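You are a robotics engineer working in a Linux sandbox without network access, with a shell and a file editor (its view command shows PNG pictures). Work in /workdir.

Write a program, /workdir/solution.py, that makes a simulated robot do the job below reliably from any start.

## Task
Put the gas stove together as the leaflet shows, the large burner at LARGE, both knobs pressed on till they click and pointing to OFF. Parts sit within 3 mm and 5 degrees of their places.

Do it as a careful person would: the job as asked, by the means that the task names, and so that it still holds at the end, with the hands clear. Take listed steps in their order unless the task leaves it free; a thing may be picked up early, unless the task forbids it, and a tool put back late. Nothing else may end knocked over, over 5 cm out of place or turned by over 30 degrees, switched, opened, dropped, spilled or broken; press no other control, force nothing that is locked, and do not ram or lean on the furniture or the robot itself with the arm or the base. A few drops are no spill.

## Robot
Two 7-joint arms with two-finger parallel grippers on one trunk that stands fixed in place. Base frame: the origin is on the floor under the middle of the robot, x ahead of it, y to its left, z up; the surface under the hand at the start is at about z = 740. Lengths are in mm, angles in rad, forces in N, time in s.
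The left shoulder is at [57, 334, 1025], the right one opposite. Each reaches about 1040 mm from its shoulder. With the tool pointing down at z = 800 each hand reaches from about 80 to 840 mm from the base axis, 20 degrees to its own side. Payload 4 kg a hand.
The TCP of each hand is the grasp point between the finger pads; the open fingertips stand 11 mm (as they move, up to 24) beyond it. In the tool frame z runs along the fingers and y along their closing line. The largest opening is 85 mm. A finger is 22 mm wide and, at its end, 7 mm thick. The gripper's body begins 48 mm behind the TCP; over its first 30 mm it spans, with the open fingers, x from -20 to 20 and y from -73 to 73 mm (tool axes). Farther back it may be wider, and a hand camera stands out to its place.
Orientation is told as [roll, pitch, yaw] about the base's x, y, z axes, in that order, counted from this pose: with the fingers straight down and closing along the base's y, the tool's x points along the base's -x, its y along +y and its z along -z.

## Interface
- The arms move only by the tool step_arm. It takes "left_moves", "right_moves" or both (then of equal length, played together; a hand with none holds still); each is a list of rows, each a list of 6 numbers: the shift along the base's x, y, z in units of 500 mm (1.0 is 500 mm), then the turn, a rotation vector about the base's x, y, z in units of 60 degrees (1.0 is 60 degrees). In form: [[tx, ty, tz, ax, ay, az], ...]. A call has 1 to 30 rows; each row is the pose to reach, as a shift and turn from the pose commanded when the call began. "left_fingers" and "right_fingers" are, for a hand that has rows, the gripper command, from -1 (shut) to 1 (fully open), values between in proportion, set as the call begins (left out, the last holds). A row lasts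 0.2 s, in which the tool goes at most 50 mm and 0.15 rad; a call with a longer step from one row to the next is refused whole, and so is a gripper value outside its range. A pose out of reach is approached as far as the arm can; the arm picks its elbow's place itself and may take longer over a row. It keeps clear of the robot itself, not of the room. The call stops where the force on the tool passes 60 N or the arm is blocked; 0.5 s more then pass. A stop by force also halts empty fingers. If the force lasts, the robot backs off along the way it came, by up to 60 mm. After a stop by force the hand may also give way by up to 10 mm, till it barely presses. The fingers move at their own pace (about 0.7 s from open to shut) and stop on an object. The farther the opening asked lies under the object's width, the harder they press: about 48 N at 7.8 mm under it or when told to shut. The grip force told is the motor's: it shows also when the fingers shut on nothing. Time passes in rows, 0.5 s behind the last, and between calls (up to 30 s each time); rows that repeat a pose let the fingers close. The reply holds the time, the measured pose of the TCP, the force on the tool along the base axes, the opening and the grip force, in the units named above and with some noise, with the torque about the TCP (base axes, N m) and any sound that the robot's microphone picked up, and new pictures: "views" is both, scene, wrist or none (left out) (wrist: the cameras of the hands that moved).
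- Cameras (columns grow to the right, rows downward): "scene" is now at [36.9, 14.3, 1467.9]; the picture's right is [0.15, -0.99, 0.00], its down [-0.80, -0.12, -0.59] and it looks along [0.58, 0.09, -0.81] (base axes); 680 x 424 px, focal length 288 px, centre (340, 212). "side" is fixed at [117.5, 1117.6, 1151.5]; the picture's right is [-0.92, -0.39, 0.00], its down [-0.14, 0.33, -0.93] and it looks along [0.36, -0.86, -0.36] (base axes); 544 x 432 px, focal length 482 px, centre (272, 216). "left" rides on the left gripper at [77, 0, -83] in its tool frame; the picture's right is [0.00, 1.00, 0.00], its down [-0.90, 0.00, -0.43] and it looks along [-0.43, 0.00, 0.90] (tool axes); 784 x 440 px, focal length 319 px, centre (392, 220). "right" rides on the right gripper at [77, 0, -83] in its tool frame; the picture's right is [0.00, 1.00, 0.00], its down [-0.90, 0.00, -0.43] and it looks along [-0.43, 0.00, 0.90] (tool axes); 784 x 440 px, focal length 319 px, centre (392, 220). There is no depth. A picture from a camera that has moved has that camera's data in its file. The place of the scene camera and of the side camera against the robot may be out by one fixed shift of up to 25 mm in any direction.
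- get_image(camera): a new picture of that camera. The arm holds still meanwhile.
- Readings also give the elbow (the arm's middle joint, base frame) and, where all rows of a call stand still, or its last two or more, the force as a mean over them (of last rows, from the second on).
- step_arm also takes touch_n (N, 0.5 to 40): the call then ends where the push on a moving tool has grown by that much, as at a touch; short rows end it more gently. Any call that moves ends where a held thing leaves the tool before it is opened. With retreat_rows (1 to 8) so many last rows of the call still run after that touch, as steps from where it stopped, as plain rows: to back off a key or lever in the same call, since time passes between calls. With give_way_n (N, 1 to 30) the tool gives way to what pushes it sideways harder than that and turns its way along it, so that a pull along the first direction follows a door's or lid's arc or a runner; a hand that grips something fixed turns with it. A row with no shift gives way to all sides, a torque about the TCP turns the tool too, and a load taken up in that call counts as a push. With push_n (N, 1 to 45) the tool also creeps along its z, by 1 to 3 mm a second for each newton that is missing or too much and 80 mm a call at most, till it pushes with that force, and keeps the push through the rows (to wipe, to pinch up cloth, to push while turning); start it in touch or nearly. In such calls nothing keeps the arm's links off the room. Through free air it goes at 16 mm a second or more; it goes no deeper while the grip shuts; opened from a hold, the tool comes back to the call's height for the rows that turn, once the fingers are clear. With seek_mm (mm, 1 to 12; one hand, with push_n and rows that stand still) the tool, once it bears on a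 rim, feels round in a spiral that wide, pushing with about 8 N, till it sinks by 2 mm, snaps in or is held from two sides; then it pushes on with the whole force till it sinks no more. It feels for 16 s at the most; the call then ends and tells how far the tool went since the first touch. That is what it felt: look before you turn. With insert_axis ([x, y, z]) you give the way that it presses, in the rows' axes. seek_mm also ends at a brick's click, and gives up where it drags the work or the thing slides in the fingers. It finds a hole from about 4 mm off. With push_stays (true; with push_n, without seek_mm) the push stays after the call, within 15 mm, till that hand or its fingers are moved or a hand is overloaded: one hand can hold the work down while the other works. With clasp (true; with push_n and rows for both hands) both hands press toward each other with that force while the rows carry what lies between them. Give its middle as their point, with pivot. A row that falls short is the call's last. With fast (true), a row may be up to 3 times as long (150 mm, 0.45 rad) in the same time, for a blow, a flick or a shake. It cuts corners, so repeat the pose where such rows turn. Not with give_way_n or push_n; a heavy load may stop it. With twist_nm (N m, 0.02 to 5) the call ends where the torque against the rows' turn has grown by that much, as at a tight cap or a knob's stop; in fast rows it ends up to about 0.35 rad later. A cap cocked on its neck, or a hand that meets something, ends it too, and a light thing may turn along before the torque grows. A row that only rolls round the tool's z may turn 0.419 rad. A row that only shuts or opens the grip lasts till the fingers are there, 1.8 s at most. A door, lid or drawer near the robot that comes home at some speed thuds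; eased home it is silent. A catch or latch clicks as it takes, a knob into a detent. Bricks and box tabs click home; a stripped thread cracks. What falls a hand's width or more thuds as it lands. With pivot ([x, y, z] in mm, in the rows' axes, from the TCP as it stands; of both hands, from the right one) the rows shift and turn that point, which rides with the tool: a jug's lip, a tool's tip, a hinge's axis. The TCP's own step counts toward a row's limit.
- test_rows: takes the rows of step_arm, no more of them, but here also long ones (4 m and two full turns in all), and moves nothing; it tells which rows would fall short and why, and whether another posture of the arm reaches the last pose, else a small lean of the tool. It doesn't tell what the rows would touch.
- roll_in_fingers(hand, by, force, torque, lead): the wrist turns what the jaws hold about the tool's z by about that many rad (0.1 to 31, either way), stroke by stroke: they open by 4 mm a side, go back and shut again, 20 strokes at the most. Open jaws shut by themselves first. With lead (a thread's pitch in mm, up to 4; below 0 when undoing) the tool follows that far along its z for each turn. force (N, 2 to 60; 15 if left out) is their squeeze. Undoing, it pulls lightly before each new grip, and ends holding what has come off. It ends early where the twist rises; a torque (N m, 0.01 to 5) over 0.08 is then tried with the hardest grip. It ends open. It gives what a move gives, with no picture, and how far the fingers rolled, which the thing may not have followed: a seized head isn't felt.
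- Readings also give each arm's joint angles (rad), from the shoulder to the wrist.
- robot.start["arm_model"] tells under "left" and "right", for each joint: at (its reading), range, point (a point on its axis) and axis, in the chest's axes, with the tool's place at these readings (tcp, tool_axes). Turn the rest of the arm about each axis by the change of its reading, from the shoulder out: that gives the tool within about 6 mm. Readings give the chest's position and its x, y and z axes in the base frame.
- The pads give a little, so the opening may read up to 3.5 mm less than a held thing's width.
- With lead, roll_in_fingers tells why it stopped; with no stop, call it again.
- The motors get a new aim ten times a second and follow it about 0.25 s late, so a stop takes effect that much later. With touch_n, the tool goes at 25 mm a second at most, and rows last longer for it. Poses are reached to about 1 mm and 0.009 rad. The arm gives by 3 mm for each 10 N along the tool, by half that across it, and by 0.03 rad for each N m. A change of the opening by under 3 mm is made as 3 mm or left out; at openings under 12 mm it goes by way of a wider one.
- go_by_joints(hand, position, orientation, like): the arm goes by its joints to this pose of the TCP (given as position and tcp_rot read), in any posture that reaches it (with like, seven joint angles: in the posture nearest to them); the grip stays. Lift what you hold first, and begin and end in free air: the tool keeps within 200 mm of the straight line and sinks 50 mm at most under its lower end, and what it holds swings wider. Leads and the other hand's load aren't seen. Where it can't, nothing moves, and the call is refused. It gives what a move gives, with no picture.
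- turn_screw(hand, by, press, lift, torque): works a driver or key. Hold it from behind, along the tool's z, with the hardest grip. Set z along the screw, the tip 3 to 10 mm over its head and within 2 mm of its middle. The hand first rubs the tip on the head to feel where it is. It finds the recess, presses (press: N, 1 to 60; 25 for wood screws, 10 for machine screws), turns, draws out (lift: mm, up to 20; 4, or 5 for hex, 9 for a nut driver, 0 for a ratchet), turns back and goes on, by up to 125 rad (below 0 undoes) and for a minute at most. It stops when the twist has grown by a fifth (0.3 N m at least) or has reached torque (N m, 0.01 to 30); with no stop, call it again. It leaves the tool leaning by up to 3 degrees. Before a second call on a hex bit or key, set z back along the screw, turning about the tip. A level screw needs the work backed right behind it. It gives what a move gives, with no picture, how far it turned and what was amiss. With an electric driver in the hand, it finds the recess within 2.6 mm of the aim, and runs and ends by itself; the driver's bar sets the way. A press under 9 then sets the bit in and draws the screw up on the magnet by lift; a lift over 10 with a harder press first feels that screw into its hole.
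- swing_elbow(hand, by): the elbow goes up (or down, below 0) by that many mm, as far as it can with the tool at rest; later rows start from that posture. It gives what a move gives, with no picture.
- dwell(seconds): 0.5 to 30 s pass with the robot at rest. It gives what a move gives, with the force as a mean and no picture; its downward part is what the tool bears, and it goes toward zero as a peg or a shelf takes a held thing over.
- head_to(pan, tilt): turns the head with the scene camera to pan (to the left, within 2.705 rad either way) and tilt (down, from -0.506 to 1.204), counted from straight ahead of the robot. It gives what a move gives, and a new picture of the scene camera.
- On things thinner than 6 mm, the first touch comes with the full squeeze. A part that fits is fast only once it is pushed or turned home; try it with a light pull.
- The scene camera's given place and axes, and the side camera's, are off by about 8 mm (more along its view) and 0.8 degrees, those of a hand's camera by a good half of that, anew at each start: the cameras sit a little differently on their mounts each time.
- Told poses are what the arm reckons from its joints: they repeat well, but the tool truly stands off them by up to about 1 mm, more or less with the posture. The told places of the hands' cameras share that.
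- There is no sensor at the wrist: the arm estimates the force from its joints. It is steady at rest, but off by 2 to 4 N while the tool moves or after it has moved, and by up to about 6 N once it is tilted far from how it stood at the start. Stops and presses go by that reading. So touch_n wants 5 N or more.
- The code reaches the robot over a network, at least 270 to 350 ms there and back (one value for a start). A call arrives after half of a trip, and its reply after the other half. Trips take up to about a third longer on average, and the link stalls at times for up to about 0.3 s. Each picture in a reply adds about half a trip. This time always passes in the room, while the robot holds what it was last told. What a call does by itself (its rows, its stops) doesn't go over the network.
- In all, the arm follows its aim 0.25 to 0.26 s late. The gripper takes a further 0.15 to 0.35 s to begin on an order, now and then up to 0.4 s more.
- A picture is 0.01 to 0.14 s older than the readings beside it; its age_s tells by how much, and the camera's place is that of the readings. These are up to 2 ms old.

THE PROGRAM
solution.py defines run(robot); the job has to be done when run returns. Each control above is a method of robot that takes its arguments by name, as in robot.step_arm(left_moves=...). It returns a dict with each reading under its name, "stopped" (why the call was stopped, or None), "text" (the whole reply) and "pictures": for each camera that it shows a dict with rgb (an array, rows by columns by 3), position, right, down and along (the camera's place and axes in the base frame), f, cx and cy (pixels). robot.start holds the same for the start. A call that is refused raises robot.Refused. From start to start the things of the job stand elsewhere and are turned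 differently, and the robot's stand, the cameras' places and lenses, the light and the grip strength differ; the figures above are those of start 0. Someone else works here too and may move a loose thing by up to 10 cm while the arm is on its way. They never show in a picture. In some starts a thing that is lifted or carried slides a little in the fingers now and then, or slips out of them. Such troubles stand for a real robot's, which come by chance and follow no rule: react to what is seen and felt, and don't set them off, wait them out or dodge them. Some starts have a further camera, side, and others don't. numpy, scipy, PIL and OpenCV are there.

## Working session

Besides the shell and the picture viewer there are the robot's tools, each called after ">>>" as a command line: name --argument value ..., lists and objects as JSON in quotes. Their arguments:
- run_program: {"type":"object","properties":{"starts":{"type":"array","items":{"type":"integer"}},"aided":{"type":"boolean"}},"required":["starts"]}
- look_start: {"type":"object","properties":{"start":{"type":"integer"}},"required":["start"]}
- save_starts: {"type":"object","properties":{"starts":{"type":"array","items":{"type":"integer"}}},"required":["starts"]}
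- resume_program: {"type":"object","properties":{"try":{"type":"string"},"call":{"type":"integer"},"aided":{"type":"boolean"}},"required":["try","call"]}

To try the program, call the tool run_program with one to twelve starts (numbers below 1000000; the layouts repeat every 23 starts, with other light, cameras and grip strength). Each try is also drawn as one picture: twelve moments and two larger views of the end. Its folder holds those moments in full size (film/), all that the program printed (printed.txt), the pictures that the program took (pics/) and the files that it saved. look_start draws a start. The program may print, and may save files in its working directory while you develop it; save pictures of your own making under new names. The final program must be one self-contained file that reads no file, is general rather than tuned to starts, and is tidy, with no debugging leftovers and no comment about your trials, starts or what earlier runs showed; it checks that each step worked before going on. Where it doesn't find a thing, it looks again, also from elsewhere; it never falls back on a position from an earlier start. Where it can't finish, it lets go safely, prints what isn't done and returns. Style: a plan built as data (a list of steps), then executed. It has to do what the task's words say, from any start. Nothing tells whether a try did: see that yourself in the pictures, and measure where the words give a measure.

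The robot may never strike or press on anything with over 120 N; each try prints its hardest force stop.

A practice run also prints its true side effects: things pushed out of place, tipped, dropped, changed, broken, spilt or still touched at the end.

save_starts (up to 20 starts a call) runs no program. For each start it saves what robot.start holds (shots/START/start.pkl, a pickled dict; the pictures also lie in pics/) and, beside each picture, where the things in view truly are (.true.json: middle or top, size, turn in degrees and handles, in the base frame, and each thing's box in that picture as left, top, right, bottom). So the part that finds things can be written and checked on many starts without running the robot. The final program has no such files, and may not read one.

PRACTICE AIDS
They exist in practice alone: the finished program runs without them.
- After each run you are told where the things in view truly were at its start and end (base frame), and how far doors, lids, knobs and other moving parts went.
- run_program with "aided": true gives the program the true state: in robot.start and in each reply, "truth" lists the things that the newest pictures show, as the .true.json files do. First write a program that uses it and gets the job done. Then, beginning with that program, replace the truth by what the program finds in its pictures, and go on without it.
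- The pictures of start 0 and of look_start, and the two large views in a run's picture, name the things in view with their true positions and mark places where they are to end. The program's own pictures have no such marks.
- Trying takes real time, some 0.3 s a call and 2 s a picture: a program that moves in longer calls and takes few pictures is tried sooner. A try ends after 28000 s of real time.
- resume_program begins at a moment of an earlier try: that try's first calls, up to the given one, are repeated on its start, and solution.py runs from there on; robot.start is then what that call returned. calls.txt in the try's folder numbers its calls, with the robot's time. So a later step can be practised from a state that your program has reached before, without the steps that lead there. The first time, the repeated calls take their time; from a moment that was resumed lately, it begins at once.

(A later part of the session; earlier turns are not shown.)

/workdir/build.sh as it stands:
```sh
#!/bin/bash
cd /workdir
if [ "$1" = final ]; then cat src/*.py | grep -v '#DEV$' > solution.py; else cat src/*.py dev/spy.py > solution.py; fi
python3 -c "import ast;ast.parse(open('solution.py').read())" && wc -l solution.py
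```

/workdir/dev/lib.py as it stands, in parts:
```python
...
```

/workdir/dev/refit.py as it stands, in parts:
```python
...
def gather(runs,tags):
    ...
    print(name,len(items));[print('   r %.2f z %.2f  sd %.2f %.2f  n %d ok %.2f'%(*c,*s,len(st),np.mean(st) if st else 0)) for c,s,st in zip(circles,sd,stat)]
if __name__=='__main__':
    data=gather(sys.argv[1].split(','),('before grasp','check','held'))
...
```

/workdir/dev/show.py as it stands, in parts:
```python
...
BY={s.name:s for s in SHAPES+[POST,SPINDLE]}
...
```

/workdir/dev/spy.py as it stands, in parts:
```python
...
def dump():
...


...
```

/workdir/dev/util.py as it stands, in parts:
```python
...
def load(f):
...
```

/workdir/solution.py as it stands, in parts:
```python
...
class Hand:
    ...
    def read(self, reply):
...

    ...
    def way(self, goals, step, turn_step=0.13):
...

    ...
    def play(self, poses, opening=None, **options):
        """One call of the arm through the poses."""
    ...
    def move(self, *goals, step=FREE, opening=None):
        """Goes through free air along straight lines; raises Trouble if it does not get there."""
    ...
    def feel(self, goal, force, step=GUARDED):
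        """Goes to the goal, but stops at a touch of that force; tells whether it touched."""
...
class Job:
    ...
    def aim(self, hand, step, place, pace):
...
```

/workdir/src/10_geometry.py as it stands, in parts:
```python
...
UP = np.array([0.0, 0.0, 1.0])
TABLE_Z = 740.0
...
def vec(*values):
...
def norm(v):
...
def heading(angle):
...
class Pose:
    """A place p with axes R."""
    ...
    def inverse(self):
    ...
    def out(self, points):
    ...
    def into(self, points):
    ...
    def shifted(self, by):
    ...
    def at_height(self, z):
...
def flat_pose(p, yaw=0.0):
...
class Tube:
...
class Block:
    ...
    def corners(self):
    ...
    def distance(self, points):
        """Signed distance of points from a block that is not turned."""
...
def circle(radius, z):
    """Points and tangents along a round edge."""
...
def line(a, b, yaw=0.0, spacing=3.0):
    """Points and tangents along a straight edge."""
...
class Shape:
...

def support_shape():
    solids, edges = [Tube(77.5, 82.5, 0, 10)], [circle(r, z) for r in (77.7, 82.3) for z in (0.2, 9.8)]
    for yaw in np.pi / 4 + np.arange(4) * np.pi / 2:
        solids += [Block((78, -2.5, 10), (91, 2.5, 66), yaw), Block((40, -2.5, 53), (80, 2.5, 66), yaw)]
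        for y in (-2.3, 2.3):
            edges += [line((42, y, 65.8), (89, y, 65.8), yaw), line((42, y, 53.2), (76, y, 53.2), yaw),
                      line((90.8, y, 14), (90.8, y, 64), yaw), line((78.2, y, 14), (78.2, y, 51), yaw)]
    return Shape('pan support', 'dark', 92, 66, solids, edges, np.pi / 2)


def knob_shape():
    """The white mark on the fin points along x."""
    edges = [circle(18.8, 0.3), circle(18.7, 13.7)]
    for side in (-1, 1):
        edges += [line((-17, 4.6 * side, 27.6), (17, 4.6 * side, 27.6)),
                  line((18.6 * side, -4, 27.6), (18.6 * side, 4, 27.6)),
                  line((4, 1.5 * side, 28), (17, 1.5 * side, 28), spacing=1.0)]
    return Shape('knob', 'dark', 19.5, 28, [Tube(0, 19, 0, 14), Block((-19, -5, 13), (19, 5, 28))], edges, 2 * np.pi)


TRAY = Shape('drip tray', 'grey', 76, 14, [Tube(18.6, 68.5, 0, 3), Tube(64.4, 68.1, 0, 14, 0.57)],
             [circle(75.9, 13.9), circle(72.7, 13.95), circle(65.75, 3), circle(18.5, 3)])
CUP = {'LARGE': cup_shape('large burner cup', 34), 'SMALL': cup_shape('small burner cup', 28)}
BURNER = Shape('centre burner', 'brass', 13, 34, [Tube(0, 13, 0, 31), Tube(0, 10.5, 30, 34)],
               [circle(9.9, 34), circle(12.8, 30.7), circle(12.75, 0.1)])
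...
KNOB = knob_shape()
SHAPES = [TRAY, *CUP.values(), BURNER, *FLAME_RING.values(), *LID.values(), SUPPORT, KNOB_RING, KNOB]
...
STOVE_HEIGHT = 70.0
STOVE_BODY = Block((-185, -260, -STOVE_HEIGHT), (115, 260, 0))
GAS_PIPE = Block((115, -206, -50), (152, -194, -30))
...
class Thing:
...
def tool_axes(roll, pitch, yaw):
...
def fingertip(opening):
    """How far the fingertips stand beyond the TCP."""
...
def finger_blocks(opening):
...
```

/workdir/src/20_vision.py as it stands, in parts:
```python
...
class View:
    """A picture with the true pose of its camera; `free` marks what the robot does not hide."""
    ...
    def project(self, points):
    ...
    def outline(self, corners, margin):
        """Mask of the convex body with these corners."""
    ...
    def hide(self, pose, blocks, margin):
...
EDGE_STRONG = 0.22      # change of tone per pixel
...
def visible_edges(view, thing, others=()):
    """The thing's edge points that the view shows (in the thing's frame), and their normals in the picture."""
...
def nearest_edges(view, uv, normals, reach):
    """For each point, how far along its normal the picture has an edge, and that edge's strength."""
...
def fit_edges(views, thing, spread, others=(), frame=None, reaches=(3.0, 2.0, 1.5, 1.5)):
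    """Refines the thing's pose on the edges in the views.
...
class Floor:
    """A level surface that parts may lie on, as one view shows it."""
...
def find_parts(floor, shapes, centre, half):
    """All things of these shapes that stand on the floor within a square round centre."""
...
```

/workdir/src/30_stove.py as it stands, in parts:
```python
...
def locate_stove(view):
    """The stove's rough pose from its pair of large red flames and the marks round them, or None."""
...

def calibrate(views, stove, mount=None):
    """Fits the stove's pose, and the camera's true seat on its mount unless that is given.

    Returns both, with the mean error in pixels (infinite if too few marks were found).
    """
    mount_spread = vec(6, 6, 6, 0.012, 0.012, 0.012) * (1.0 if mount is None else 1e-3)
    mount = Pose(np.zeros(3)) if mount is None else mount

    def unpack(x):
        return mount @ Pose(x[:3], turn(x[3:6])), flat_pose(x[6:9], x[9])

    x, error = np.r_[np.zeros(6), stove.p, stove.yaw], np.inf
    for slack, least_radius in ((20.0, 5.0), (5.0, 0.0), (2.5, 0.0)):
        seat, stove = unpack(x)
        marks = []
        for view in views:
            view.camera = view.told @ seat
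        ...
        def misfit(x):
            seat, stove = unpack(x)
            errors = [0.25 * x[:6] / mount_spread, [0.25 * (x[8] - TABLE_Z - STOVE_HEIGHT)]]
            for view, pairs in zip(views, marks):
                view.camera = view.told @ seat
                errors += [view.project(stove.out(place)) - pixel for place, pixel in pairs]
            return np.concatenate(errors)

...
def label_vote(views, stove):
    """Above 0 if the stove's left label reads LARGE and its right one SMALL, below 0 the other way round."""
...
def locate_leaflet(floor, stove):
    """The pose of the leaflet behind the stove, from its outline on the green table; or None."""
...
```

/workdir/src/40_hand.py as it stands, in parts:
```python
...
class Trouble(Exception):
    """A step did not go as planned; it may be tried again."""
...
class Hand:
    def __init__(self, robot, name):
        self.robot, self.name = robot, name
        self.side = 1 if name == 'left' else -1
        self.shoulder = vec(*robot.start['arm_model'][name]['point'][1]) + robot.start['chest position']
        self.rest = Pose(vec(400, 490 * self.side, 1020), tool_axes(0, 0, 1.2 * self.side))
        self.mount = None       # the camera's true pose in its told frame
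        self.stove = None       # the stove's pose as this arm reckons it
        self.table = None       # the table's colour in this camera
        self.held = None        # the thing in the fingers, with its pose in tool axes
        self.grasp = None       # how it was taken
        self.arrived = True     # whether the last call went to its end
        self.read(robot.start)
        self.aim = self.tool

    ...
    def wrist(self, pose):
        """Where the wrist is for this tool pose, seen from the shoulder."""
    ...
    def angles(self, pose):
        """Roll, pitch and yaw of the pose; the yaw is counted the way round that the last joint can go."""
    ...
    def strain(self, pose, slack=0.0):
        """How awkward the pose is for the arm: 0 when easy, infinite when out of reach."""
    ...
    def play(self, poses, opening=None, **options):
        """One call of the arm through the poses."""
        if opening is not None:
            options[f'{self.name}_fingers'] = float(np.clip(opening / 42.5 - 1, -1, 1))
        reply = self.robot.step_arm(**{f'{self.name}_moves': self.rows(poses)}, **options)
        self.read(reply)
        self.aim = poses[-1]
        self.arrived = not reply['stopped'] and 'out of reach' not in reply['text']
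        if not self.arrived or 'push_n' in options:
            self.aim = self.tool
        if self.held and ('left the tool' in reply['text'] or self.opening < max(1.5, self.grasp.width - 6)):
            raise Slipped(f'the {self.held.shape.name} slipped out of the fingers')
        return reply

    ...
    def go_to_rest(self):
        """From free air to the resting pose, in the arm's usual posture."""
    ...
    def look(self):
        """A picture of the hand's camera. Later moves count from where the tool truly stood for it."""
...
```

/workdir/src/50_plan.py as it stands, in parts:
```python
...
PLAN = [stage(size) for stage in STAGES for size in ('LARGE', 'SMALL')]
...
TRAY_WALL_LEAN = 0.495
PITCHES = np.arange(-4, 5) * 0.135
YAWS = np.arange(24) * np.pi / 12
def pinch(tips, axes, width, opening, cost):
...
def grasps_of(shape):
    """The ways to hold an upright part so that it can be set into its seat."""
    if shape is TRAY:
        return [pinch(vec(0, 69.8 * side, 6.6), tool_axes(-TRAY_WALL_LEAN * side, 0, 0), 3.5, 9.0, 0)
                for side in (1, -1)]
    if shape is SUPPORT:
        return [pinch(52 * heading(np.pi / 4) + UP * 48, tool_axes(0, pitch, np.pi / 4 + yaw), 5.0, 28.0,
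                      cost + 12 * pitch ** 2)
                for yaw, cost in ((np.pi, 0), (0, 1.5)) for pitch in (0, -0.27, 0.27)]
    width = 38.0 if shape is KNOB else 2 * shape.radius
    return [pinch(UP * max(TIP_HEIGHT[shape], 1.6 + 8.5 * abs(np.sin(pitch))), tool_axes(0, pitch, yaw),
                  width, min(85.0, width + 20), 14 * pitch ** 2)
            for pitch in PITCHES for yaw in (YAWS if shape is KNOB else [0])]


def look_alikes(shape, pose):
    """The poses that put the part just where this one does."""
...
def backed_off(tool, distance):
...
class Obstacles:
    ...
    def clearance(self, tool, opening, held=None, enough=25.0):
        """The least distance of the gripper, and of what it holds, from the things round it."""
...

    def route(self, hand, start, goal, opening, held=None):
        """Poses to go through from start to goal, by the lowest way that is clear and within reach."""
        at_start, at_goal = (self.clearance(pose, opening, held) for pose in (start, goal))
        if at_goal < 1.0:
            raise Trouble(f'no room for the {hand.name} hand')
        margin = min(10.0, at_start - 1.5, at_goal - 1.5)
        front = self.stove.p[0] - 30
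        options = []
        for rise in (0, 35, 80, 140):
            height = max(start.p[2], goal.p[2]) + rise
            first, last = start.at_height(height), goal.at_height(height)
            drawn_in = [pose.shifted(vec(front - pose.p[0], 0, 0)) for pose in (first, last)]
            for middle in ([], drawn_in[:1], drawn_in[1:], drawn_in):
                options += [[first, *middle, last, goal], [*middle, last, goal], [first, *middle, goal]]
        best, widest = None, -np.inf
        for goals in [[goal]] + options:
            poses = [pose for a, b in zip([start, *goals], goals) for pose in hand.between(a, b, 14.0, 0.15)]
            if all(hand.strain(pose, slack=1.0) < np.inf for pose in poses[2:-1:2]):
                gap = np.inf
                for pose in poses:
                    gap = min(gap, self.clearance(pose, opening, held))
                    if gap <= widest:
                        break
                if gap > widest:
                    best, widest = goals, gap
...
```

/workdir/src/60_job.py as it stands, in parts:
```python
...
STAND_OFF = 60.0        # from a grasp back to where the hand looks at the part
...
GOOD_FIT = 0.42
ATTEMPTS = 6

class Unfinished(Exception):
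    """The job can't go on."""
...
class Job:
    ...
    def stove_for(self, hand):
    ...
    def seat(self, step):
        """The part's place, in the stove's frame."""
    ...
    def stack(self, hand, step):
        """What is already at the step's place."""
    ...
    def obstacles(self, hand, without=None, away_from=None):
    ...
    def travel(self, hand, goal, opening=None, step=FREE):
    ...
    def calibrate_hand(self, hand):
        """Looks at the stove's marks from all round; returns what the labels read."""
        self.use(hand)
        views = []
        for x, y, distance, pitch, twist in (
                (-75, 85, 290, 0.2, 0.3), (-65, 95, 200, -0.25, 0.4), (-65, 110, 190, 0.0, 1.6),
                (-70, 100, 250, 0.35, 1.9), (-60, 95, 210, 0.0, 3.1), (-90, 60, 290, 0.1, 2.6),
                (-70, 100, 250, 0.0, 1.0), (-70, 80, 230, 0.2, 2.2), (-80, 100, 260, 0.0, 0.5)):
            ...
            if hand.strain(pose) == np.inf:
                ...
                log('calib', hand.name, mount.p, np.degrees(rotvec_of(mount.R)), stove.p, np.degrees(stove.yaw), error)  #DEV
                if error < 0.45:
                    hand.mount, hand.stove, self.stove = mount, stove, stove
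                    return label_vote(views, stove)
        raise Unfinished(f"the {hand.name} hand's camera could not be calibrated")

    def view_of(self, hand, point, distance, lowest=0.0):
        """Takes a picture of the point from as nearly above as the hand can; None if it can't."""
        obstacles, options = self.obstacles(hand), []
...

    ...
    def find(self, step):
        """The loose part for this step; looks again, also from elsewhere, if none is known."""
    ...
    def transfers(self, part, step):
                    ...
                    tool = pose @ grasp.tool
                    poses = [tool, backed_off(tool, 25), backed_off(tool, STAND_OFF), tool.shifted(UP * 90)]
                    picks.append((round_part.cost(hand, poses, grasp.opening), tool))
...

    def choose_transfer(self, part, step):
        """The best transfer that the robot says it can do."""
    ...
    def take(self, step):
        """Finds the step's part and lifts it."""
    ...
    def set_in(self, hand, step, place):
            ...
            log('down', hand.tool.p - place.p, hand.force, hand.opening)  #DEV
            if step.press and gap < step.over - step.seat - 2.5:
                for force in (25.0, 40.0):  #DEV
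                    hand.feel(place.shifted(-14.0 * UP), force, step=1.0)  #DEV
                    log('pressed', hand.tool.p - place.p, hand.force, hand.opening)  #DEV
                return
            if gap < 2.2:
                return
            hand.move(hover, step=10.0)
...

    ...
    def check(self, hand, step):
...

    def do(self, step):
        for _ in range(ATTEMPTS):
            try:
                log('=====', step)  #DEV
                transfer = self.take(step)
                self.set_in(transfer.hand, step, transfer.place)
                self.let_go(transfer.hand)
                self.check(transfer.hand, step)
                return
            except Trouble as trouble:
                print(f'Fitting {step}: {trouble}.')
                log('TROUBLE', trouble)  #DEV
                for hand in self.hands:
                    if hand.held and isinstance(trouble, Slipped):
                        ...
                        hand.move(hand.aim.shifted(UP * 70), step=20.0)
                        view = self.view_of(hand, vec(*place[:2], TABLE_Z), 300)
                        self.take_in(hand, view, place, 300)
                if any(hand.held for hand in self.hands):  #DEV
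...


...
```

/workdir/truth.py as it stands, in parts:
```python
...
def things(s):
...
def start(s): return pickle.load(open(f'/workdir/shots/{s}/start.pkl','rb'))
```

View /workdir/pics/m.png

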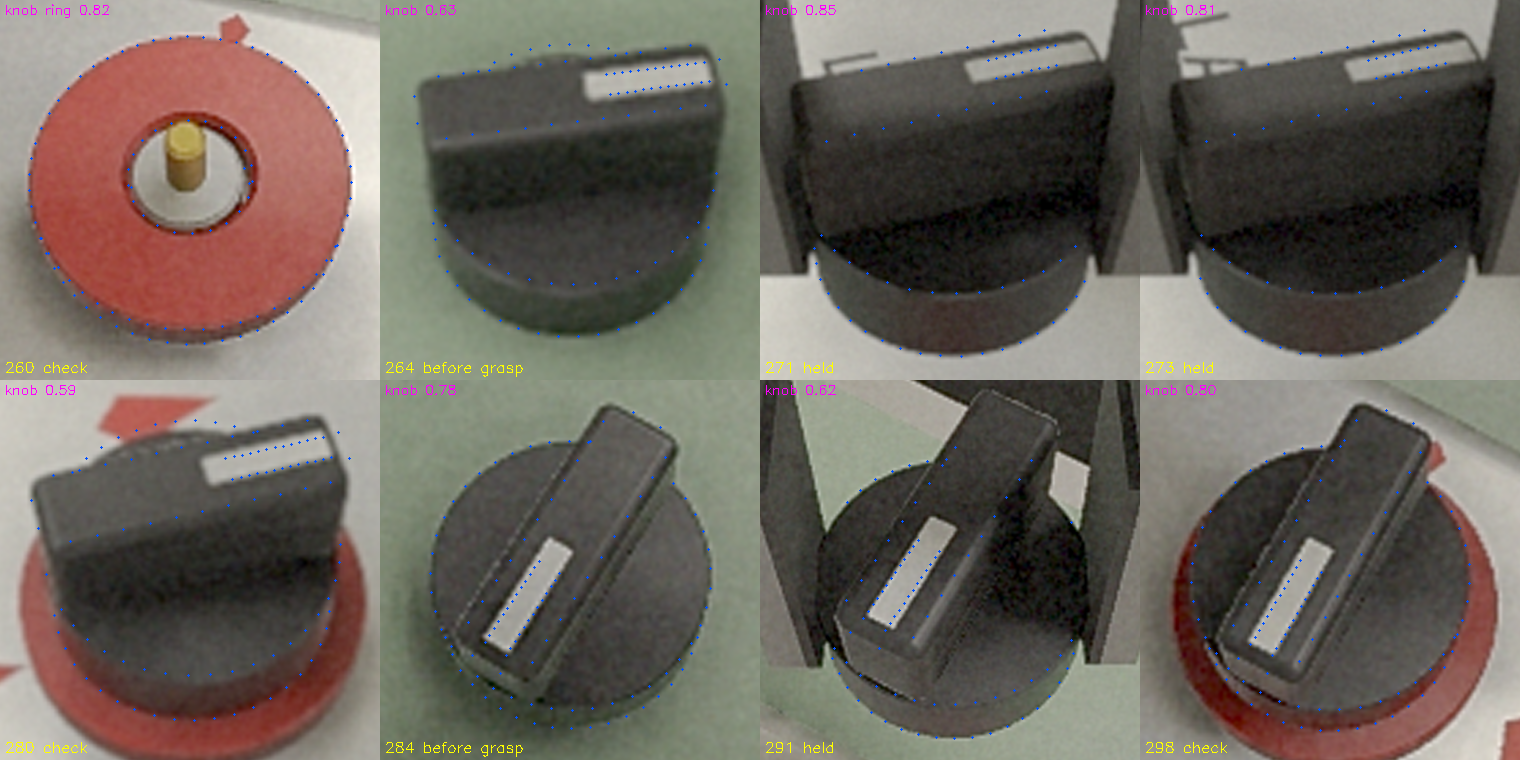

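```bash
cd /workdir && cat > dev/refit2.py <<'E'
import sys; sys.path.insert(0,'/workdir/dev')
from refit import *
def seg(a,b,n,yaw=0): 
    return line(a,b,yaw,spacing=norm(vec(*a)-vec(*b))/(n+.5))
def circ(r,z,n):
    a=np.linspace(0,2*np.pi,n,endpoint=False);return np.stack([r*np.cos(a),r*np.sin(a),z+0*a,-np.sin(a),np.cos(a),0*a],1)
def knob(q):
    r0,z0,r1,z1,w,l,zt,mw,m0,m1,zm=q
    e=[circ(r0,z0,45),circ(r1,z1,45)]
    for s in(-1,1): e+=[seg((-16,w*s,zt),(16,w*s,zt),11),seg((l*s,-3.5,zt),(l*s,3.5,zt),4),seg((3,mw*s,zm),(16,mw*s,zm),10)]
    e+=[seg((m0,-1.2,zm),(m0,1.2,zm),3),seg((m1,-1.2,zm),(m1,1.2,zm),3)]
    return e,[Tube(0,19,0,z1+.3),Block((-l-.3,-w-.3,z1-1),(l+.3,w+.3,zt+.3))]
def support(q):
    ri,ro,z0,z1,w,zt,zb,xo,xi,x0=q
    e=[circ(r,z,120) for r in(ri,ro) for z in(z0,z1)];so=[Tube(ri-.2,ro+.2,0,z1+.2)]
    for yaw in np.pi/4+np.arange(4)*np.pi/2:
        so+=[Block((xi-.2,-w-.2,z1),(xo+.2,w+.2,zt+.2),yaw),Block((x0-.2,-w-.2,zb-.2),(xo,w+.2,zt+.2),yaw)]
        for y in(-w,w): e+=[seg((44,y,zt),(88,y,zt),14,yaw),seg((44,y,zb),(76,y,zb),10,yaw),seg((xo,y,14),(xo,y,63),15,yaw),seg((xi,y,14),(xi,y,50),12,yaw),seg((x0,y,55),(x0,y,64),3,yaw)]
    return e,so
def refit(name,items,build,q,fixed=()):
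    shape=BY[name];q=np.array(q,float);n=len(q)
    for it in range(6):
        e,shape.solids=build(q);ids=np.concatenate([[i]*len(x) for i,x in enumerate(e)]);shape.edges=np.vstack(e)
        D=[(np.vstack(build(q+.01*a)[0])-shape.edges)[:,:3]/.01 for a in np.eye(n)]
        key={tuple(np.round(x[:3],4)):i for i,x in enumerate(shape.edges)}
        H=np.eye(n);g=np.zeros(n);ok=[];sc=[]
        for k,(v,t,o,tag) in enumerate(items):
            sp=np.array((2,2,0.5,.003,.003,.1)) if tag!='held' else np.array((2,2,2,.01,.01,.1))
            if tag=='held': t=Thing(t.shape,flat_pose(t.pose.p,t.pose.yaw))
            f=fit_edges([v],t,sp,o,reaches=(3,2,1.5));pts,nr=visible_edges(v,f,o);sc.append(f.score)
            if len(pts)<12: continue
            I=np.array([key[tuple(np.round(p,4))] for p in pts]);uv=v.project(f.pose.out(pts));er,s=nearest_edges(v,uv,nr,3 if it<3 else 1.5)
            d=lambda X:((v.project(f.pose.out(pts+.01*X))-uv)*nr).sum(1)/.01
            J=np.stack([d(x[I]) for x in D],1)
            P=np.stack([d(a)*u for a,u in zip(np.eye(3),sp)]+[d(np.cross(a,pts))*u for a,u in zip(np.eye(3),sp[3:])],1)
            w=np.clip(s/EDGE_STRONG-.35,0,1.5)/(1+(er/(1.5 if it<3 else .8))**2)
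            A=np.linalg.inv(P.T@(w[:,None]*P)+np.eye(6)*4);B=J.T@(w[:,None]*P)
            H+=J.T@(w[:,None]*J)-B@A@B.T;g+=J.T@(w*er)-B@A@(P.T@(w*er))
        for i in fixed:H[i,i]+=1e5
        q+=np.linalg.solve(H+np.eye(n)*3,g);print(q,np.mean(sc).round(3))
    print(np.sqrt(np.diag(np.linalg.inv(H))),len(items))
data=gather(sys.argv[1].split(','),('before grasp','check','held'))
refit('knob',data['knob'],knob,(18.8,.3,18.7,12.5,4.6,18,27.6,1.8,2,17,28.1),(1,))
refit('pan support',data['pan support'],support,(77.7,82.3,.2,9.8,2.3,65.8,53.2,90.8,78.2,40),(2,))
E
python3 dev/refit2.py 9.2,10.1,10.2
```

```text
[18.73  0.3  18.64 12.63  4.74 18.09 27.85  1.84  1.71 16.66 28.53] 0.799
[18.71  0.3  18.63 12.64  4.88 18.16 27.94  1.84  1.67 16.58 28.71] 0.794
[18.72  0.3  18.61 12.61  5.02 18.19 27.94  1.84  1.65 16.53 28.82] 0.797
[18.72  0.3  18.63 12.56  5.05 18.21 27.86  1.84  1.63 16.51 28.83] 0.785
[18.74  0.3  18.65 12.46  5.08 18.23 27.77  1.84  1.63 16.51 28.82] 0.783
[18.74  0.3  18.68 12.37  5.11 18.25 27.67  1.84  1.64 16.51 28.85] 0.796
[0.06 0.   0.03 0.14 0.03 0.06 0.13 0.03 0.06 0.08 0.13] 15
[77.6  82.55  0.2  10.25  2.35 65.39 52.7  89.49 78.16 40.21] 0.79
[77.61 82.64  0.2  10.37  2.35 65.13 52.44 89.51 78.12 40.48] 0.872
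[77.63 82.67  0.2  10.39  2.35 65.01 52.32 89.57 78.07 40.75] 0.872
[77.65 82.64  0.2  10.45  2.36 64.96 52.29 89.58 78.13 40.94] 0.871
[77.65 82.63  0.2  10.48  2.36 64.93 52.26 89.58 78.19 41.11] 0.87
[77.65 82.62  0.2  10.49  2.36 64.91 52.24 89.58 78.24 41.28] 0.873
[0.04 0.04 0.   0.08 0.01 0.08 0.1  0.05 0.05 0.85] 18
```

```bash
cd /workdir && cat > dev/sub.py <<'E'
def sub(p,*pairs):
    p='/workdir/'+p;s=open(p).read()
    for a,b in pairs:
        assert s.count(a)==1,(p,a,s.count(a))
        s=s.replace(a,b)
    open(p,'w').write(s)
E
python3 - <<'E'
import sys;sys.path.insert(0,'/workdir/dev')
from sub import sub
s=open('/workdir/src/10_geometry.py').read()
a=s.index('def support_shape');b=s.index('TRAY = Shape')
s=s[:a]+'''def support_shape():
    solids, edges = [Tube(77.5, 82.8, 0, 10.7)], [circle(r, z) for r in (77.65, 82.6) for z in (0.2, 10.5)]
    for yaw in np.pi / 4 + np.arange(4) * np.pi / 2:
        solids += [Block((78, -2.5, 10), (89.8, 2.5, 65.2), yaw), Block((41, -2.5, 52), (80, 2.5, 65.2), yaw)]
        for y in (-2.35, 2.35):
            edges += [line((43, y, 64.9), (88, y, 64.9), yaw), line((43, y, 52.25), (76, y, 52.25), yaw),
                      line((89.6, y, 14), (89.6, y, 63), yaw), line((78.2, y, 14), (78.2, y, 50), yaw)]
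    return Shape('pan support', 'dark', 91, 65.5, solids, edges, np.pi / 2)


def knob_shape():
    """The white mark on the fin points along x."""
    edges = [circle(18.75, 0.3), circle(18.7, 12.4), line((1.65, -1.2, 28.7), (1.65, 1.2, 28.7), spacing=0.7),
             line((16.5, -1.2, 28.7), (16.5, 1.2, 28.7), spacing=0.7)]
    for side in (-1, 1):
        edges += [line((-16, 5.05 * side, 27.7), (16, 5.05 * side, 27.7)),
                  line((18.2 * side, -3.5, 27.7), (18.2 * side, 3.5, 27.7), spacing=1.7),
                  line((3, 1.85 * side, 28.7), (16, 1.85 * side, 28.7), spacing=1.2)]
    solids = [Tube(0, 19, 0, 12.7), Block((-18.5, -5.3, 11), (18.5, 5.3, 28))]
    return Shape('knob', 'dark', 19.5, 28.5, solids, edges, 2 * np.pi)


'''+s[b:]
open('/workdir/src/10_geometry.py','w').write(s)
E
tail -5 runs/010_start2/calls.txt
cat src/1*.py src/2*.py src/3*.py src/4*.py > solution.py; cat >> solution.py <<'E'
def run(robot):
    class H(Hand):
        def __init__(s):
            s.robot,s.name,s.side,s.held=robot,'right',-1,None;s.shoulder=vec(57,-334,1025);s.read(robot.start);s.aim=s.tool
    h=H();stove=flat_pose((515.79,94.35,809.88),np.radians(1.6))
    h.move(h.aim.at_height(930),opening=0)
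    R=tool_axes(0,0,-1.5)
    h.move(Pose(stove.out(vec(-143,0,70)),R));h.feel(Pose(stove.out(vec(-143,0,20)),R),6,3.0);print('top',h.tool.p[2]-fingertip(0),h.opening,h.force)
    for side in (-1,1):
        h.move(h.aim.at_height(890));h.move(Pose(stove.out(vec(-143,60*side,72)),R))
        h.feel(Pose(stove.out(vec(-143,60*side,55)),R),6,3.0);print('knob',side,h.tool.p[2]-fingertip(0),h.force)
        r=h.play(h.way([Pose(stove.out(vec(-143,60*side,30)),R)],1.5),touch_n=40);print([l for l in r['text'].split('\n') if 'heard' in l or 'stop' in l],h.tool.p[2]-fingertip(0),h.force, [k for k in r if not k.startswith(('left','right'))])
        h.move(Pose(stove.out(vec(-143,60*side,72)),R))
        h.feel(Pose(stove.out(vec(-143,60*side,55)),R),6,3.0);print('knob',side,h.tool.p[2]-fingertip(0),h.force)
    h.move(h.aim.at_height(930))
E
```

```text
295 635.5 s step_arm
296 638.2 s step_arm
297 640.1 s step_arm
298 641.1 s step_arm
299 645.3 s step_arm
```

>>> resume_program --try "010_start2" --call 297

```text
start 2: the program ran to its end; ended at 675 s after 16 calls; force stops 0; side effects: none; picture: runs/011_start2/film.png
truly, at the start (base frame, mm): gas stove middle [498.0, 94.0, 785.0], turned -89.0 degrees; drip tray middle [328.0, 486.0, 747.0], turned -88.0 degrees; large burner cup middle [521.0, 626.0, 757.0], turned -23.0 degrees; large flame ring middle [421.0, -428.0, 747.0], turned 53.0 degrees; centre burner middle [781.0, 432.0, 757.0], turned -126.0 degrees; pan support middle [531.0, 467.0, 773.0], turned -88.0 degrees; large burner lid middle [622.0, 621.0, 745.0], turned 0.0 degrees; knob ring middle [428.0, 616.0, 744.0], turned 36.0 degrees; drip tray middle [332.0, -278.0, 747.0], turned -93.0 degrees; small burner cup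 middle [330.0, -530.0, 757.0], turned -10.0 degrees; small flame ring middle [673.0, 434.0, 747.0], turned -137.0 degrees; centre burner middle [707.0, -223.0, 757.0], turned 30.0 degrees; pan support middle [545.0, -278.0, 773.0], turned -90.0 degrees; small burner lid middle [577.0, -443.0, 745.0], turned 102.0 degrees; knob ring middle [714.0, -304.0, 744.0], turned -112.0 degrees; stove knob middle [740.0, 621.0, 754.0], turned -135.0 degrees
truly, at the end (base frame, mm): gas stove middle [498.0, 94.0, 785.0], turned -89.0 degrees; drip tray middle [512.0, 230.0, 817.0], turned -85.0 degrees; large burner cup middle [512.0, 229.0, 830.0], turned -21.0 degrees; large flame ring middle [512.0, 229.0, 839.0], turned 25.0 degrees; centre burner middle [512.0, 228.0, 849.0], turned -125.0 degrees; pan support middle [513.0, 230.0, 843.0], turned -88.0 degrees; large burner lid middle [512.0, 229.0, 846.0], turned 2.0 degrees; knob ring middle [372.0, 151.0, 814.0], turned 37.0 degrees; drip tray middle [520.0, -41.0, 817.0], turned -88.0 degrees; small burner cup middle [519.0, -40.0, 830.0], turned -9.0 degrees; small flame ring middle [519.0, -41.0, 839.0], turned -136.0 degrees; centre burner middle [519.0, -40.0, 849.0], turned 31.0 degrees; pan support middle [519.0, -40.0, 843.0], turned -89.0 degrees; small burner lid middle [519.0, -40.0, 846.0], turned 103.0 degrees; knob ring middle [374.0, 31.0, 814.0], turned -111.0 degrees; stove knob middle [371.0, 151.0, 832.0], turned -90.0 degrees
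top 809.9349624109858 0.0 [0.5 1.5 1.1]
knob -1 847.0349624109858 [-0.3  0.6  0.5]
['heard: snap', "stopped in row 15 (right hand): the force on the tool changed by as much as was asked; the commanded pose now lies on the row's line, as far along as the tool got"] 846.0349624109858 [0.  0.5 1.7] ['stopped', 'text', 'clock', 'chest position', 'chest axes', 'head pan, tilt', 'heard', 'stopped in row 15 (right hand)', 'pictures']
knob -1 846.1349624109858 [-0.9  0.6  1.6]
knob 1 845.9349624109858 [-0.8  0.1 -0.2]
["stopped in row 18 (right hand): the force on the tool changed by as much as was asked; the commanded pose now lies on the row's line, as far along as the tool got"] 845.9349624109858 [0.  0.9 2. ] ['stopped', 'text', 'clock', 'chest position', 'chest axes', 'head pan, tilt', 'stopped in row 18 (right hand)', 'pictures']
knob 1 845.8349624109858 [0.1 1.2 0.9]
```

```bash
cd /workdir && cat truth.py && cat dev/t_stove.py && python3 -c "
import truth
print(truth.things(0)[:2])
import json;print(json.load(open('shots/0/pics/000_scene.true.json'))if 0 else '')"; ls shots/0 shots/0/pics
```

```text
import json,glob,pickle
def things(s):
    out=[]
    for f in sorted(glob.glob(f'/workdir/shots/{s}/pics/*.true.json')):
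        d=json.load(open(f))
        for t in d['things']:
            if not any(o['name']==t['name'] and o['centre']==t['centre'] for o in out): out.append(t)
    return out
def start(s): return pickle.load(open(f'/workdir/shots/{s}/start.pkl','rb'))
from lib import *
from truth import things,start
for s in range(23):
    S=start(s);T=things(s);st=[t for t in T if t['name']=='gas stove'][0]
    yaw=np.radians(st['yaw']+90);stove=flat_pose(vec(*st['centre'][:2],810)+heading(yaw)*17.5,yaw);o=[]
    for h in ('left','right'):
        v=View(S['pictures'][h]);v.hide(Pose(S[h+'_position'],tool_axes(*S[h+'_tcp_rot'])),finger_blocks(85),14)
        f=locate_stove(v)
        if f is None: o.append('-');continue
        _,f,e=calibrate([v],f,Pose(np.zeros(3)))
        fl=Floor(v,740,'green',v.free&(1-v.outline(f.out(STOVE_BODY.corners()),5)));lf=locate_leaflet(fl,f)
        o.append('%s e%.1f v%.2f lf %s'%((f.p-stove.p).round(),e,label_vote([v],f),lf and ((lf.p-stove.p)[:2].round(),round(np.degrees(lf.yaw)))))
    print(s,' || '.join(o).replace('array',''))
[{'name': 'gas stove', 'centre': [509.0, 102.0, 785.0], 'size': [520.0, 335.0, 90.0], 'yaw': -87.0, 'tilt': 0, 'foot_top_z': [740.0, 830.0], 'box': [75, 64, 517, 301]}, {'name': 'drip tray', 'centre': [376.0, 486.0, 747.0], 'size': [152.0, 152.0, 14.0], 'yaw': -92.0, 'tilt': 0, 'foot_top_z': [740.0, 754.0], 'box': [541, 40, 659, 160]}]

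shots/0:
pics
start.pkl

shots/0/pics:
000_left.json
000_left.png
000_left.true.json
000_right.json
000_right.png
000_right.true.json
000_scene.json
000_scene.png
000_scene.true.json
000_side.json
000_side.png
000_side.true.json
```

```bash
cd /workdir && cat > dev/layouts.py <<'E'
from lib import *
from truth import things,start
NAME={s.name:s for s in SHAPES};NAME['stove knob']=KNOB
out={}
for s in range(23):
    S=start(s);T=things(s);st=[t for t in T if t['name']=='gas stove'][0]
    yaw=np.radians(st['yaw']+90);stove=flat_pose(vec(*st['centre'][:2],810)+heading(yaw)*17.5,yaw)
    parts=[(NAME[t['name']].name,vec(*t['centre'][:2],740),np.radians(t['yaw']+90)) for t in T if t['name'] in NAME]
    lfs=[];knobs=[]
    for h in ('left','right','scene'):
        v=View(S['pictures'][h])
        if h!='scene': v.hide(Pose(S[h+'_position'],tool_axes(*S[h+'_tcp_rot'])),finger_blocks(85),14)
        f=locate_stove(v) if h!='scene' else None
        if f is not None: _,f,e=calibrate([v],f,Pose(np.zeros(3)))
        g=f or stove
        fl=Floor(v,740,'green',v.free&(1-v.outline(g.out(STOVE_BODY.corners()),5)));lf=locate_leaflet(fl,g)
        if lf: lfs.append((f is None,h=='scene',stove@g.inverse()@lf))
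        if sum(p[0]=='knob' for p in parts)<2:
            for k in find_parts(fl,SHAPES,stove.p+vec(150,-450,0),350):
                if k.shape is KNOB and all(norm(k.pose.p-p[1])>45 for p in parts): knobs.append((k.score,stove@g.inverse()@k.pose))
    lf=min(lfs,key=lambda l:l[:2])[2] if lfs else None
    if knobs: k=max(knobs,key=lambda k:k[0])[1];parts.append(('knob',vec(*k.p[:2],740),k.yaw))
    out[s]=dict(stove=(stove.p,stove.yaw),leaflet=lf and (lf.p,lf.yaw),parts=parts)
    print(s,len(parts),lf and (stove.into(lf.p)[:2].round(),round(np.degrees(lf.yaw))),[l[:2] for l in lfs].__len__(),end=' | ')
pickle.dump(out,open('/workdir/dev/layouts.pkl','wb'))
E
cd dev && time python3 layouts.py
```

```text
0 16 (array([192.,   8.]), 1) 3 | 1 16 (array([200., -22.]), 1) 3 | 2 16 (array([213., -22.]), -2) 3 | 3 16 (array([216., -52.]), -8) 3 | 4 16 (array([210.,  -2.]), -2) 3 | 5 16 (array([204.,  42.]), -2) 3 | 6 16 (array([179.,  53.]), -1) 3 | 7 16 (array([239.,  87.]), -8) 3 | 8 16 (array([273., -31.]), -5) 3 | 9 16 (array([232.,  -2.]), 9) 3 | 10 16 (array([228., -10.]), -6) 3 | 11 16 (array([ 237., -100.]), -4) 3 | 12 16 (array([199., -80.]), -4) 2 | 13 16 (array([218.,   6.]), -2) 3 | 14 16 (array([246.,  78.]), -2) 3 | 15 16 (array([205., -18.]), -10) 2 | 16 16 (array([210.,  66.]), -10) 3 | 17 16 (array([200., -56.]), 6) 3 | 18 16 (array([248., -45.]), -2) 3 | 19 16 (array([288., -11.]), 1) 3 | 20 16 (array([230., -71.]), 2) 3 | 21 16 (array([196.,  24.]), -1) 3 | 22 16 (array([201.,  36.]), 0) 3 | 
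real	0m42.829s
user	0m43.218s
sys	0m0.698s
```

```bash
cd /workdir && cat > dev/t_plan.py <<'E'
from lib import *
from truth import start
import builtins
LOG=[]
def log(*a,**k): LOG.append(a)
import lib; lib.log=log
L=pickle.load(open('/workdir/dev/layouts.pkl','rb'));BY={s.name:s for s in SHAPES}
class Fake:
    Refused=ValueError
    def __init__(s,n): s.start=start(n)
    def test_rows(s,**k): return {'text':''}
def jump(self,*goals,**k): self.aim=self.tool=goals[-1]
Hand.move=jump;Hand.go_to_rest=lambda self:jump(self,self.rest)
def make(n):
    job=Job(Fake(n));l=L[n];job.stove=flat_pose(*l['stove']);job.leaflet=flat_pose(*l['leaflet']);job.wall=job.stove.p[0]+460
    job.sides={'LARGE':1,'SMALL':-1};job.loose=[Thing(BY[a],flat_pose(p,y)) for a,p,y in l['parts']]
    for h in job.hands: h.go_to_rest()
    return job
def shake(job,part,rng):
    for _ in range(200):
        p=part.pose.p+heading(rng.uniform(0,7))*rng.uniform(40,100);r=part.shape.radius
        q=job.stove.into(p);f=job.leaflet.into(p)
        if all(norm((p-t.pose.p)[:2])>r+t.shape.radius+3 for t in job.loose if t is not part) and STOVE_BODY.distance(q*[1,1,0]-30*UP)>r+3 and GAS_PIPE.distance(q*[1,1,0]-40*UP)>r+3 and Block((0,-210,-50),(170,210,50)).distance(f)>r+3 and job.stove.p[0]-245+r<p[0]<job.wall-r and abs(p[1]-job.stove.p[1])<740:
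            part.pose=Pose(p,part.pose.R);return
if __name__=='__main__':
    seed=int(sys.argv[2]) if len(sys.argv)>2 else 0
    for n in eval(sys.argv[1]):
        job=make(n);o=[];t0=time.time();rng=np.random.default_rng(seed*100+n)
        for i,step in enumerate(PLAN):
            part=job.find(step)
            if seed: shake(job,part,rng)
            try:
                t=job.choose_transfer(part,step);o.append('%s%.0f'%(t.hand.name[0],t.cost));t.hand.move(backed_off(t.place,60))
            except Trouble as e:
                o.append('[%s %s lf%s st%s]'%(part.shape.name,part.pose.p[:2].round(),job.leaflet.into(part.pose.p)[:2].round(),job.stove.into(part.pose.p)[:2].round()))
            job.loose.remove(part);job.fitted[step]=Thing(step.shape,job.seat(step))
        print(n,' '.join(o),'%.0fs'%(time.time()-t0),flush=True)
E
cd dev && (python3 t_plan.py 'range(0,23,2)' > /tmp/a.txt & python3 t_plan.py 'range(1,23,2)' > /tmp/b.txt; wait; cat /tmp/a.txt /tmp/b.txt)
```

```text
0 l0 r0 l0 r1 l0 [centre burner [ 857. -116.] lf[ 136. -239.] st[ 319. -236.]] r1 l0 l0 r0 l0 r0 l1 r5 l4 r1 13s
2 l0 r0 l0 r1 l1 r0 r1 l0 l0 r0 l0 r0 l1 r1 l2 r2 13s
4 l0 r0 l1 r0 l6 r0 r0 l1 l0 r3 l0 r0 l1 r8 l0 r2 11s
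6 l0 r0 l1 r0 l0 r2 r0 l0 l1 r1 l0 r0 l1 r2 l0 r2 12s
8 l0 r0 l0 r0 l0 r0 r0 l1 l0 r3 l0 r0 l1 r1 l3 r2 13s
10 l0 r0 l0 r1 l1 r0 r1 l1 l0 r0 l0 r0 l6 r1 l2 r1 11s
12 l0 r0 l0 r1 l4 r0 r1 l0 l0 r0 l0 r0 l1 r2 l4 r1 12s
14 l0 r0 l0 r0 l1 r0 r0 l0 l3 r0 l0 r0 l2 r4 l1 r1 13s
16 l0 r0 l1 r0 l0 r3 r0 l0 l0 r1 l0 r0 l1 r3 l2 r1 13s
18 l0 r1 l0 r0 l0 r1 r1 l0 l1 r0 l0 r0 l0 r2 l1 r3 12s
20 l0 r0 l0 r0 l8 r1 r0 l0 l1 r0 l0 r0 l5 r1 l1 r2 12s
22 l0 r0 l0 r0 l2 r0 r1 l0 l0 r0 l0 r0 l2 r1 l2 r3 13s
1 l0 r0 l0 r0 l0 r0 r0 l1 l0 r0 l0 r0 l1 r1 l1 r3 16s
3 l0 r0 l0 r0 l0 r3 r0 l1 l0 r0 l0 r0 l1 r1 l2 r1 12s
5 l0 r0 l0 r0 l1 r0 r0 l1 l0 r1 l0 r0 l1 r1 l1 r1 12s
7 l0 r0 l1 r1 l0 r2 r0 l0 l0 r0 l0 r0 l1 r2 l1 r1 12s
9 l0 r0 l2 r1 l1 r0 r0 l1 l0 r0 l0 r0 l1 r1 l1 r3 13s
11 l0 r0 l0 r0 l3 r1 r2 l1 l0 r0 l0 r0 l1 r1 l0 r2 14s
13 l0 r0 l0 r2 l0 r0 r0 l0 l0 r1 l0 r0 l1 r1 l2 r1 14s
15 l0 r0 l0 r0 l1 r1 r1 l0 l2 r1 l0 r0 l1 r4 l1 r1 13s
17 l0 r0 l1 r0 l0 r0 r0 l0 l0 r0 l0 r0 l2 r1 l1 r1 13s
19 l0 r0 l0 r0 l0 r1 r1 l0 l1 r1 l0 r0 l1 r1 l3 r1 12s
21 l0 r0 l0 r0 l1 r2 r0 l0 l1 r0 l0 r0 l1 r2 l1 r1 14s
```

```bash
cd /workdir/dev && cat > /tmp/t.py <<'E'
import sys;sys.path.insert(0,'/workdir/dev')
from t_plan import *
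job=make(0);part=[t for t in job.loose if t.shape is BURNER and t.pose.p[1]<0][0];hand=job.hands[1]
ob=job.obstacles(hand,without=part)
for pitch in np.arange(-8,9)*.135:
    g=pinch(UP*15,tool_axes(0,pitch,0),26,40,0);o=[]
    for pose in look_alikes(BURNER,part.pose):
        t=pose@g.tool
        if hand.strain(t,1)<np.inf: o.append((round(ob.clearance(t,40),1),round(ob.clearance(backed_off(t,60),40),1),round(ob.clearance(t.shifted(UP*90),40),1),round(hand.strain(t),1),round(hand.angles(t)[2],2),round(norm(hand.wrist(t)))))
    print(round(pitch,2),[tuple(map(float,x)) for x in sorted(o)[::-1][:3]])
E
python3 /tmp/t.py
```

```text
-1.08 [(-23.4, -20.2, -15.4, 0.0, -0.52, 665.0), (-23.4, -22.7, -7.0, 0.4, 0.26, 546.0), (-23.4, -22.7, -12.1, 0.0, -0.26, 604.0)]
-0.94 [(-10.9, -13.7, -12.0, 0.0, -0.26, 615.0), (-14.0, -15.1, -15.1, 0.1, 0.0, 577.0), (-16.4, -12.2, -18.0, 0.0, -0.52, 671.0)]
-0.81 [(-9.3, -14.6, -10.7, 0.0, -0.26, 633.0), (-12.3, -6.0, -14.7, 0.6, -0.0, 600.0), (-16.3, -2.1, -10.4, 1.5, 0.26, 588.0)]
-0.68 [(-9.6, -10.9, -13.4, 0.3, -0.0, 630.0), (-12.8, -4.0, -13.9, 1.1, 0.26, 620.0), (-12.9, -14.3, -12.1, 0.0, -0.26, 657.0)]
-0.54 [(-10.4, -11.2, -14.7, 0.4, 0.26, 657.0), (-15.6, -14.8, -12.4, 0.1, -0.0, 665.0), (-22.2, -11.6, -15.5, 0.0, -0.26, 686.0)]
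-0.4 [(-6.5, -15.0, -14.2, 0.4, 0.26, 698.0), (-15.7, -13.6, -13.4, 0.2, -0.0, 703.0), (-28.9, -18.6, -19.2, 0.6, -0.26, 719.0)]
-0.27 []
-0.14 []
0.0 []
0.14 []
0.27 []
0.4 [(-6.4, -0.1, -6.3, 0.6, -2.36, 718.0), (-12.3, -9.8, -14.7, 0.1, -2.62, 703.0), (-16.8, -15.0, -14.2, 0.0, -2.88, 698.0)]
0.54 [(15.6, 20.1, -2.5, 0.6, -2.09, 717.0), (1.6, 12.0, -1.6, 0.0, -2.36, 685.0), (-10.4, -11.2, -14.7, 0.0, -2.88, 657.0)]
0.68 [(16.7, 25.0, 11.6, 0.0, -2.09, 696.0), (6.5, 23.4, 3.9, 0.0, -2.36, 655.0), (-7.6, 5.9, -5.1, 0.3, -2.62, 629.0)]
0.81 [(17.3, 25.0, 19.1, 0.0, -2.09, 679.0), (11.0, 25.0, 8.6, 0.0, -2.36, 631.0), (-5.0, 14.0, -1.7, 0.6, -2.62, 599.0)]
0.94 [(17.6, 25.0, 23.3, 0.0, -2.09, 668.0), (12.6, 22.4, 11.2, 0.0, -2.36, 613.0), (-1.6, 19.8, 1.4, 0.2, -2.62, 576.0)]
1.08 [(12.5, 25.0, 25.0, 0.0, -2.09, 662.0), (10.3, 1.3, 13.1, 0.0, -2.36, 601.0), (0.9, 5.2, 3.6, 0.0, -2.62, 560.0)]
```

```bash
cd /workdir && python3 - <<'E'
import sys;sys.path.insert(0,'/workdir/dev')
from sub import sub
sub('src/50_plan.py',
("""        front = self.stove.p[0] - 30
        options = []
        for rise in (0, 35, 80, 140):
            height = max(start.p[2], goal.p[2]) + rise
            first, last = start.at_height(height), goal.at_height(height)
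            drawn_in = [pose.shifted(vec(front - pose.p[0], 0, 0)) for pose in (first, last)]
            for middle in ([], drawn_in[:1], drawn_in[1:], drawn_in):
                options += [[first, *middle, last, goal], [*middle, last, goal], [first, *middle, goal]]
        best, widest = None, -np.inf
        for goals in [[goal]] + options:
""","""        best, widest = None, -np.inf
        for goals in self.ways(start, goal):
"""),
("""    def route(self""","""    def ways(self, start, goal):
        \"\"\"Ways that might lead from start to goal, the simplest first.\"\"\"
        front = self.stove.p[0] - 30
        for leave, enter in ((0, 0), (70, 0), (0, 70), (140, 0), (70, 70), (0, 140)):
            out, into = backed_off(start, leave), backed_off(goal, enter)
            yield [out, into, goal]
            for rise in (0, 35, 80, 140):
                height = max(out.p[2], into.p[2]) + rise
                first, last = out.at_height(height), into.at_height(height)
                drawn_in = [pose.shifted(vec(front - pose.p[0], 0, 0)) for pose in (first, last)]
                for middle in ([], drawn_in[:1], drawn_in[1:], drawn_in):
                    for way in ([first, *middle, last], [*middle, last], [first, *middle]):
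                        yield [out, *way, into, goal]

    def route(self"""),
("PITCHES = np.arange(-4, 5) * 0.135","PITCHES = np.arange(-5, 7) * 0.135"),
("for pitch in PITCHES for yaw in (YAWS if shape is KNOB else [0])]","for pitch in PITCHES for yaw in (YAWS[np.abs(np.cos(YAWS)) > 0.4] if shape is KNOB else [0])]"),
("pinch(52 * heading(np.pi / 4) + UP * 48,","pinch(54 * heading(np.pi / 4) + UP * 48,"),
)
sub('src/30_stove.py',
("def calibrate(views, stove, mount=None):\n    \"\"\"Fits the stove's pose, and the camera's true seat on its mount unless that is given.\n",
 "def calibrate(views, stove, mount=None, top=None):\n    \"\"\"Fits the stove's pose, and the camera's true seat on its mount unless that is given.\n\n    top is the height of the stove top, if it has been felt."),
("    mount = Pose(np.zeros(3)) if mount is None else mount\n","    mount = Pose(np.zeros(3)) if mount is None else mount\n    top, top_spread = (TABLE_Z + STOVE_HEIGHT, 1.0) if top is None else (top, 0.03)\n"),
("[0.25 * (x[8] - TABLE_Z - STOVE_HEIGHT)]","[0.25 * (x[8] - top) / top_spread]"),
)
sub('src/40_hand.py',
("""        self.aim = poses[-1]
""","""        self.aim = poses[-1]
        self.clicked |= any(sound in str(reply.get('heard', '')) for sound in ('snap', 'click'))
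"""),
("""        self.read(robot.start)
""","""        self.clicked = False    # whether a click was heard since this was cleared
        self.read(robot.start)
"""),
)
sub('src/60_job.py',
("""                if error < 0.45:
                    hand.mount, hand.stove, self.stove = mount, stove, stove
                    return label_vote(views, stove)
""","""                if error < 0.45:
                    self.stove = stove
                    top = self.feel_height(hand, stove.out(vec(-75, 30 * hand.side, 0)))
                    hand.mount, hand.stove, error = calibrate(views, stove, top=top)
                    log('calib', top, hand.mount.p, hand.stove.p, error)  #DEV
                    return label_vote(views, hand.stove)
"""),
("""    def view_of(self""","""    def shut_over(self, hand, point):
        \"\"\"Brings the shut fingertips over the point; gives the tool pose that has them on it.\"\"\"
        obstacles, options = self.obstacles(hand), []
        for yaw in YAWS + self.stove_for(hand).yaw:
            pose = Pose(point + UP * fingertip(0), tool_axes(0, 0, yaw))
            cost = obstacles.cost(hand, [pose.shifted(UP * 20)], 0.0)
            options.append((cost + 0.3 * abs(hand.angles(pose)[2] - hand.angles(hand.aim)[2]), pose))
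        pose = min(options, key=lambda option: option[0])[1]
        self.travel(hand, pose.shifted(UP * 20), opening=0.0)
        return pose

    def feel_height(self, hand, point):
        \"\"\"The height of the surface at about this point, by a light touch of the fingertips.\"\"\"
        pose = self.shut_over(hand, point)
        if not hand.feel(pose.shifted(-10 * UP), 6.0, step=3.0):
            raise Trouble('the fingers did not meet the surface')
        height = hand.tool.p[2] - fingertip(0)
        hand.move(pose.shifted(UP * 20), step=15.0)
        return height

    def view_of(self"""),
("backed_off(tool, STAND_OFF), tool.shifted(UP * 90)]","backed_off(tool, STAND_OFF), tool.shifted(UP * 20)]"),
("""            if step.press and gap < step.over - step.seat - 2.5:
                for force in (25.0, 40.0):  #DEV
                    hand.feel(place.shifted(-14.0 * UP), force, step=1.0)  #DEV
                    log('pressed', hand.tool.p - place.p, hand.force, hand.opening)  #DEV
                return
            if gap < 2.2:
""","""            if gap < (7.0 if step.press else 2.2):
"""),
("""    def do(self, step):
""","""    def press_home(self, hand, step):
        \"\"\"Presses on the part with the shut fingertips till it clicks.\"\"\"
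        pose = self.shut_over(hand, hand.stove.out(self.seat(step).p + UP * step.shape.height))
        hand.move(pose.shifted(UP * 7), step=10.0)
        for force in (25.0, 40.0):
            if not hand.clicked:
                hand.feel(pose.shifted(-30 * UP), force, step=1.5)
                log('pressed', force, hand.tool.p - pose.p, hand.force, hand.clicked)  #DEV
        hand.move(pose.shifted(UP * 20), step=10.0)
        self.travel(hand, pose.shifted(UP * 50), opening=50.0)
        if not hand.clicked:
            raise Unfinished(f'{step} did not click')

    def do(self, step):
"""),
("""                transfer = self.take(step)
""","""                transfer = self.take(step)
                transfer.hand.clicked = False
"""),
("""                self.check(transfer.hand, step)
                return
""","""                self.check(transfer.hand, step)
                if step.press:
                    self.press_home(transfer.hand, step)
                    self.check(transfer.hand, step)
                return
"""),
("""                        view = self.view_of(hand, vec(*place[:2], TABLE_Z), 300)
""","""                        log('slipped at', place)  #DEV
                        view = hand.look()  #DEV
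                        view = self.view_of(hand, vec(*place[:2], TABLE_Z), 300)
"""),
("""                print(f'Fitting {step}: {trouble}.')
""","""                print(f'Fitting {step}: {str(trouble)[:70]}.')
"""),
("ATTEMPTS = 6","ATTEMPTS = 4"),
)
E
./build.sh; cd dev; python3 t_plan.py '[0]'
```

```text
1657 solution.py
0 l0 r0 l0 r1 l0 r6 r1 l0 l0 r0 l0 r0 l1 r4 l4 r1 13s
```

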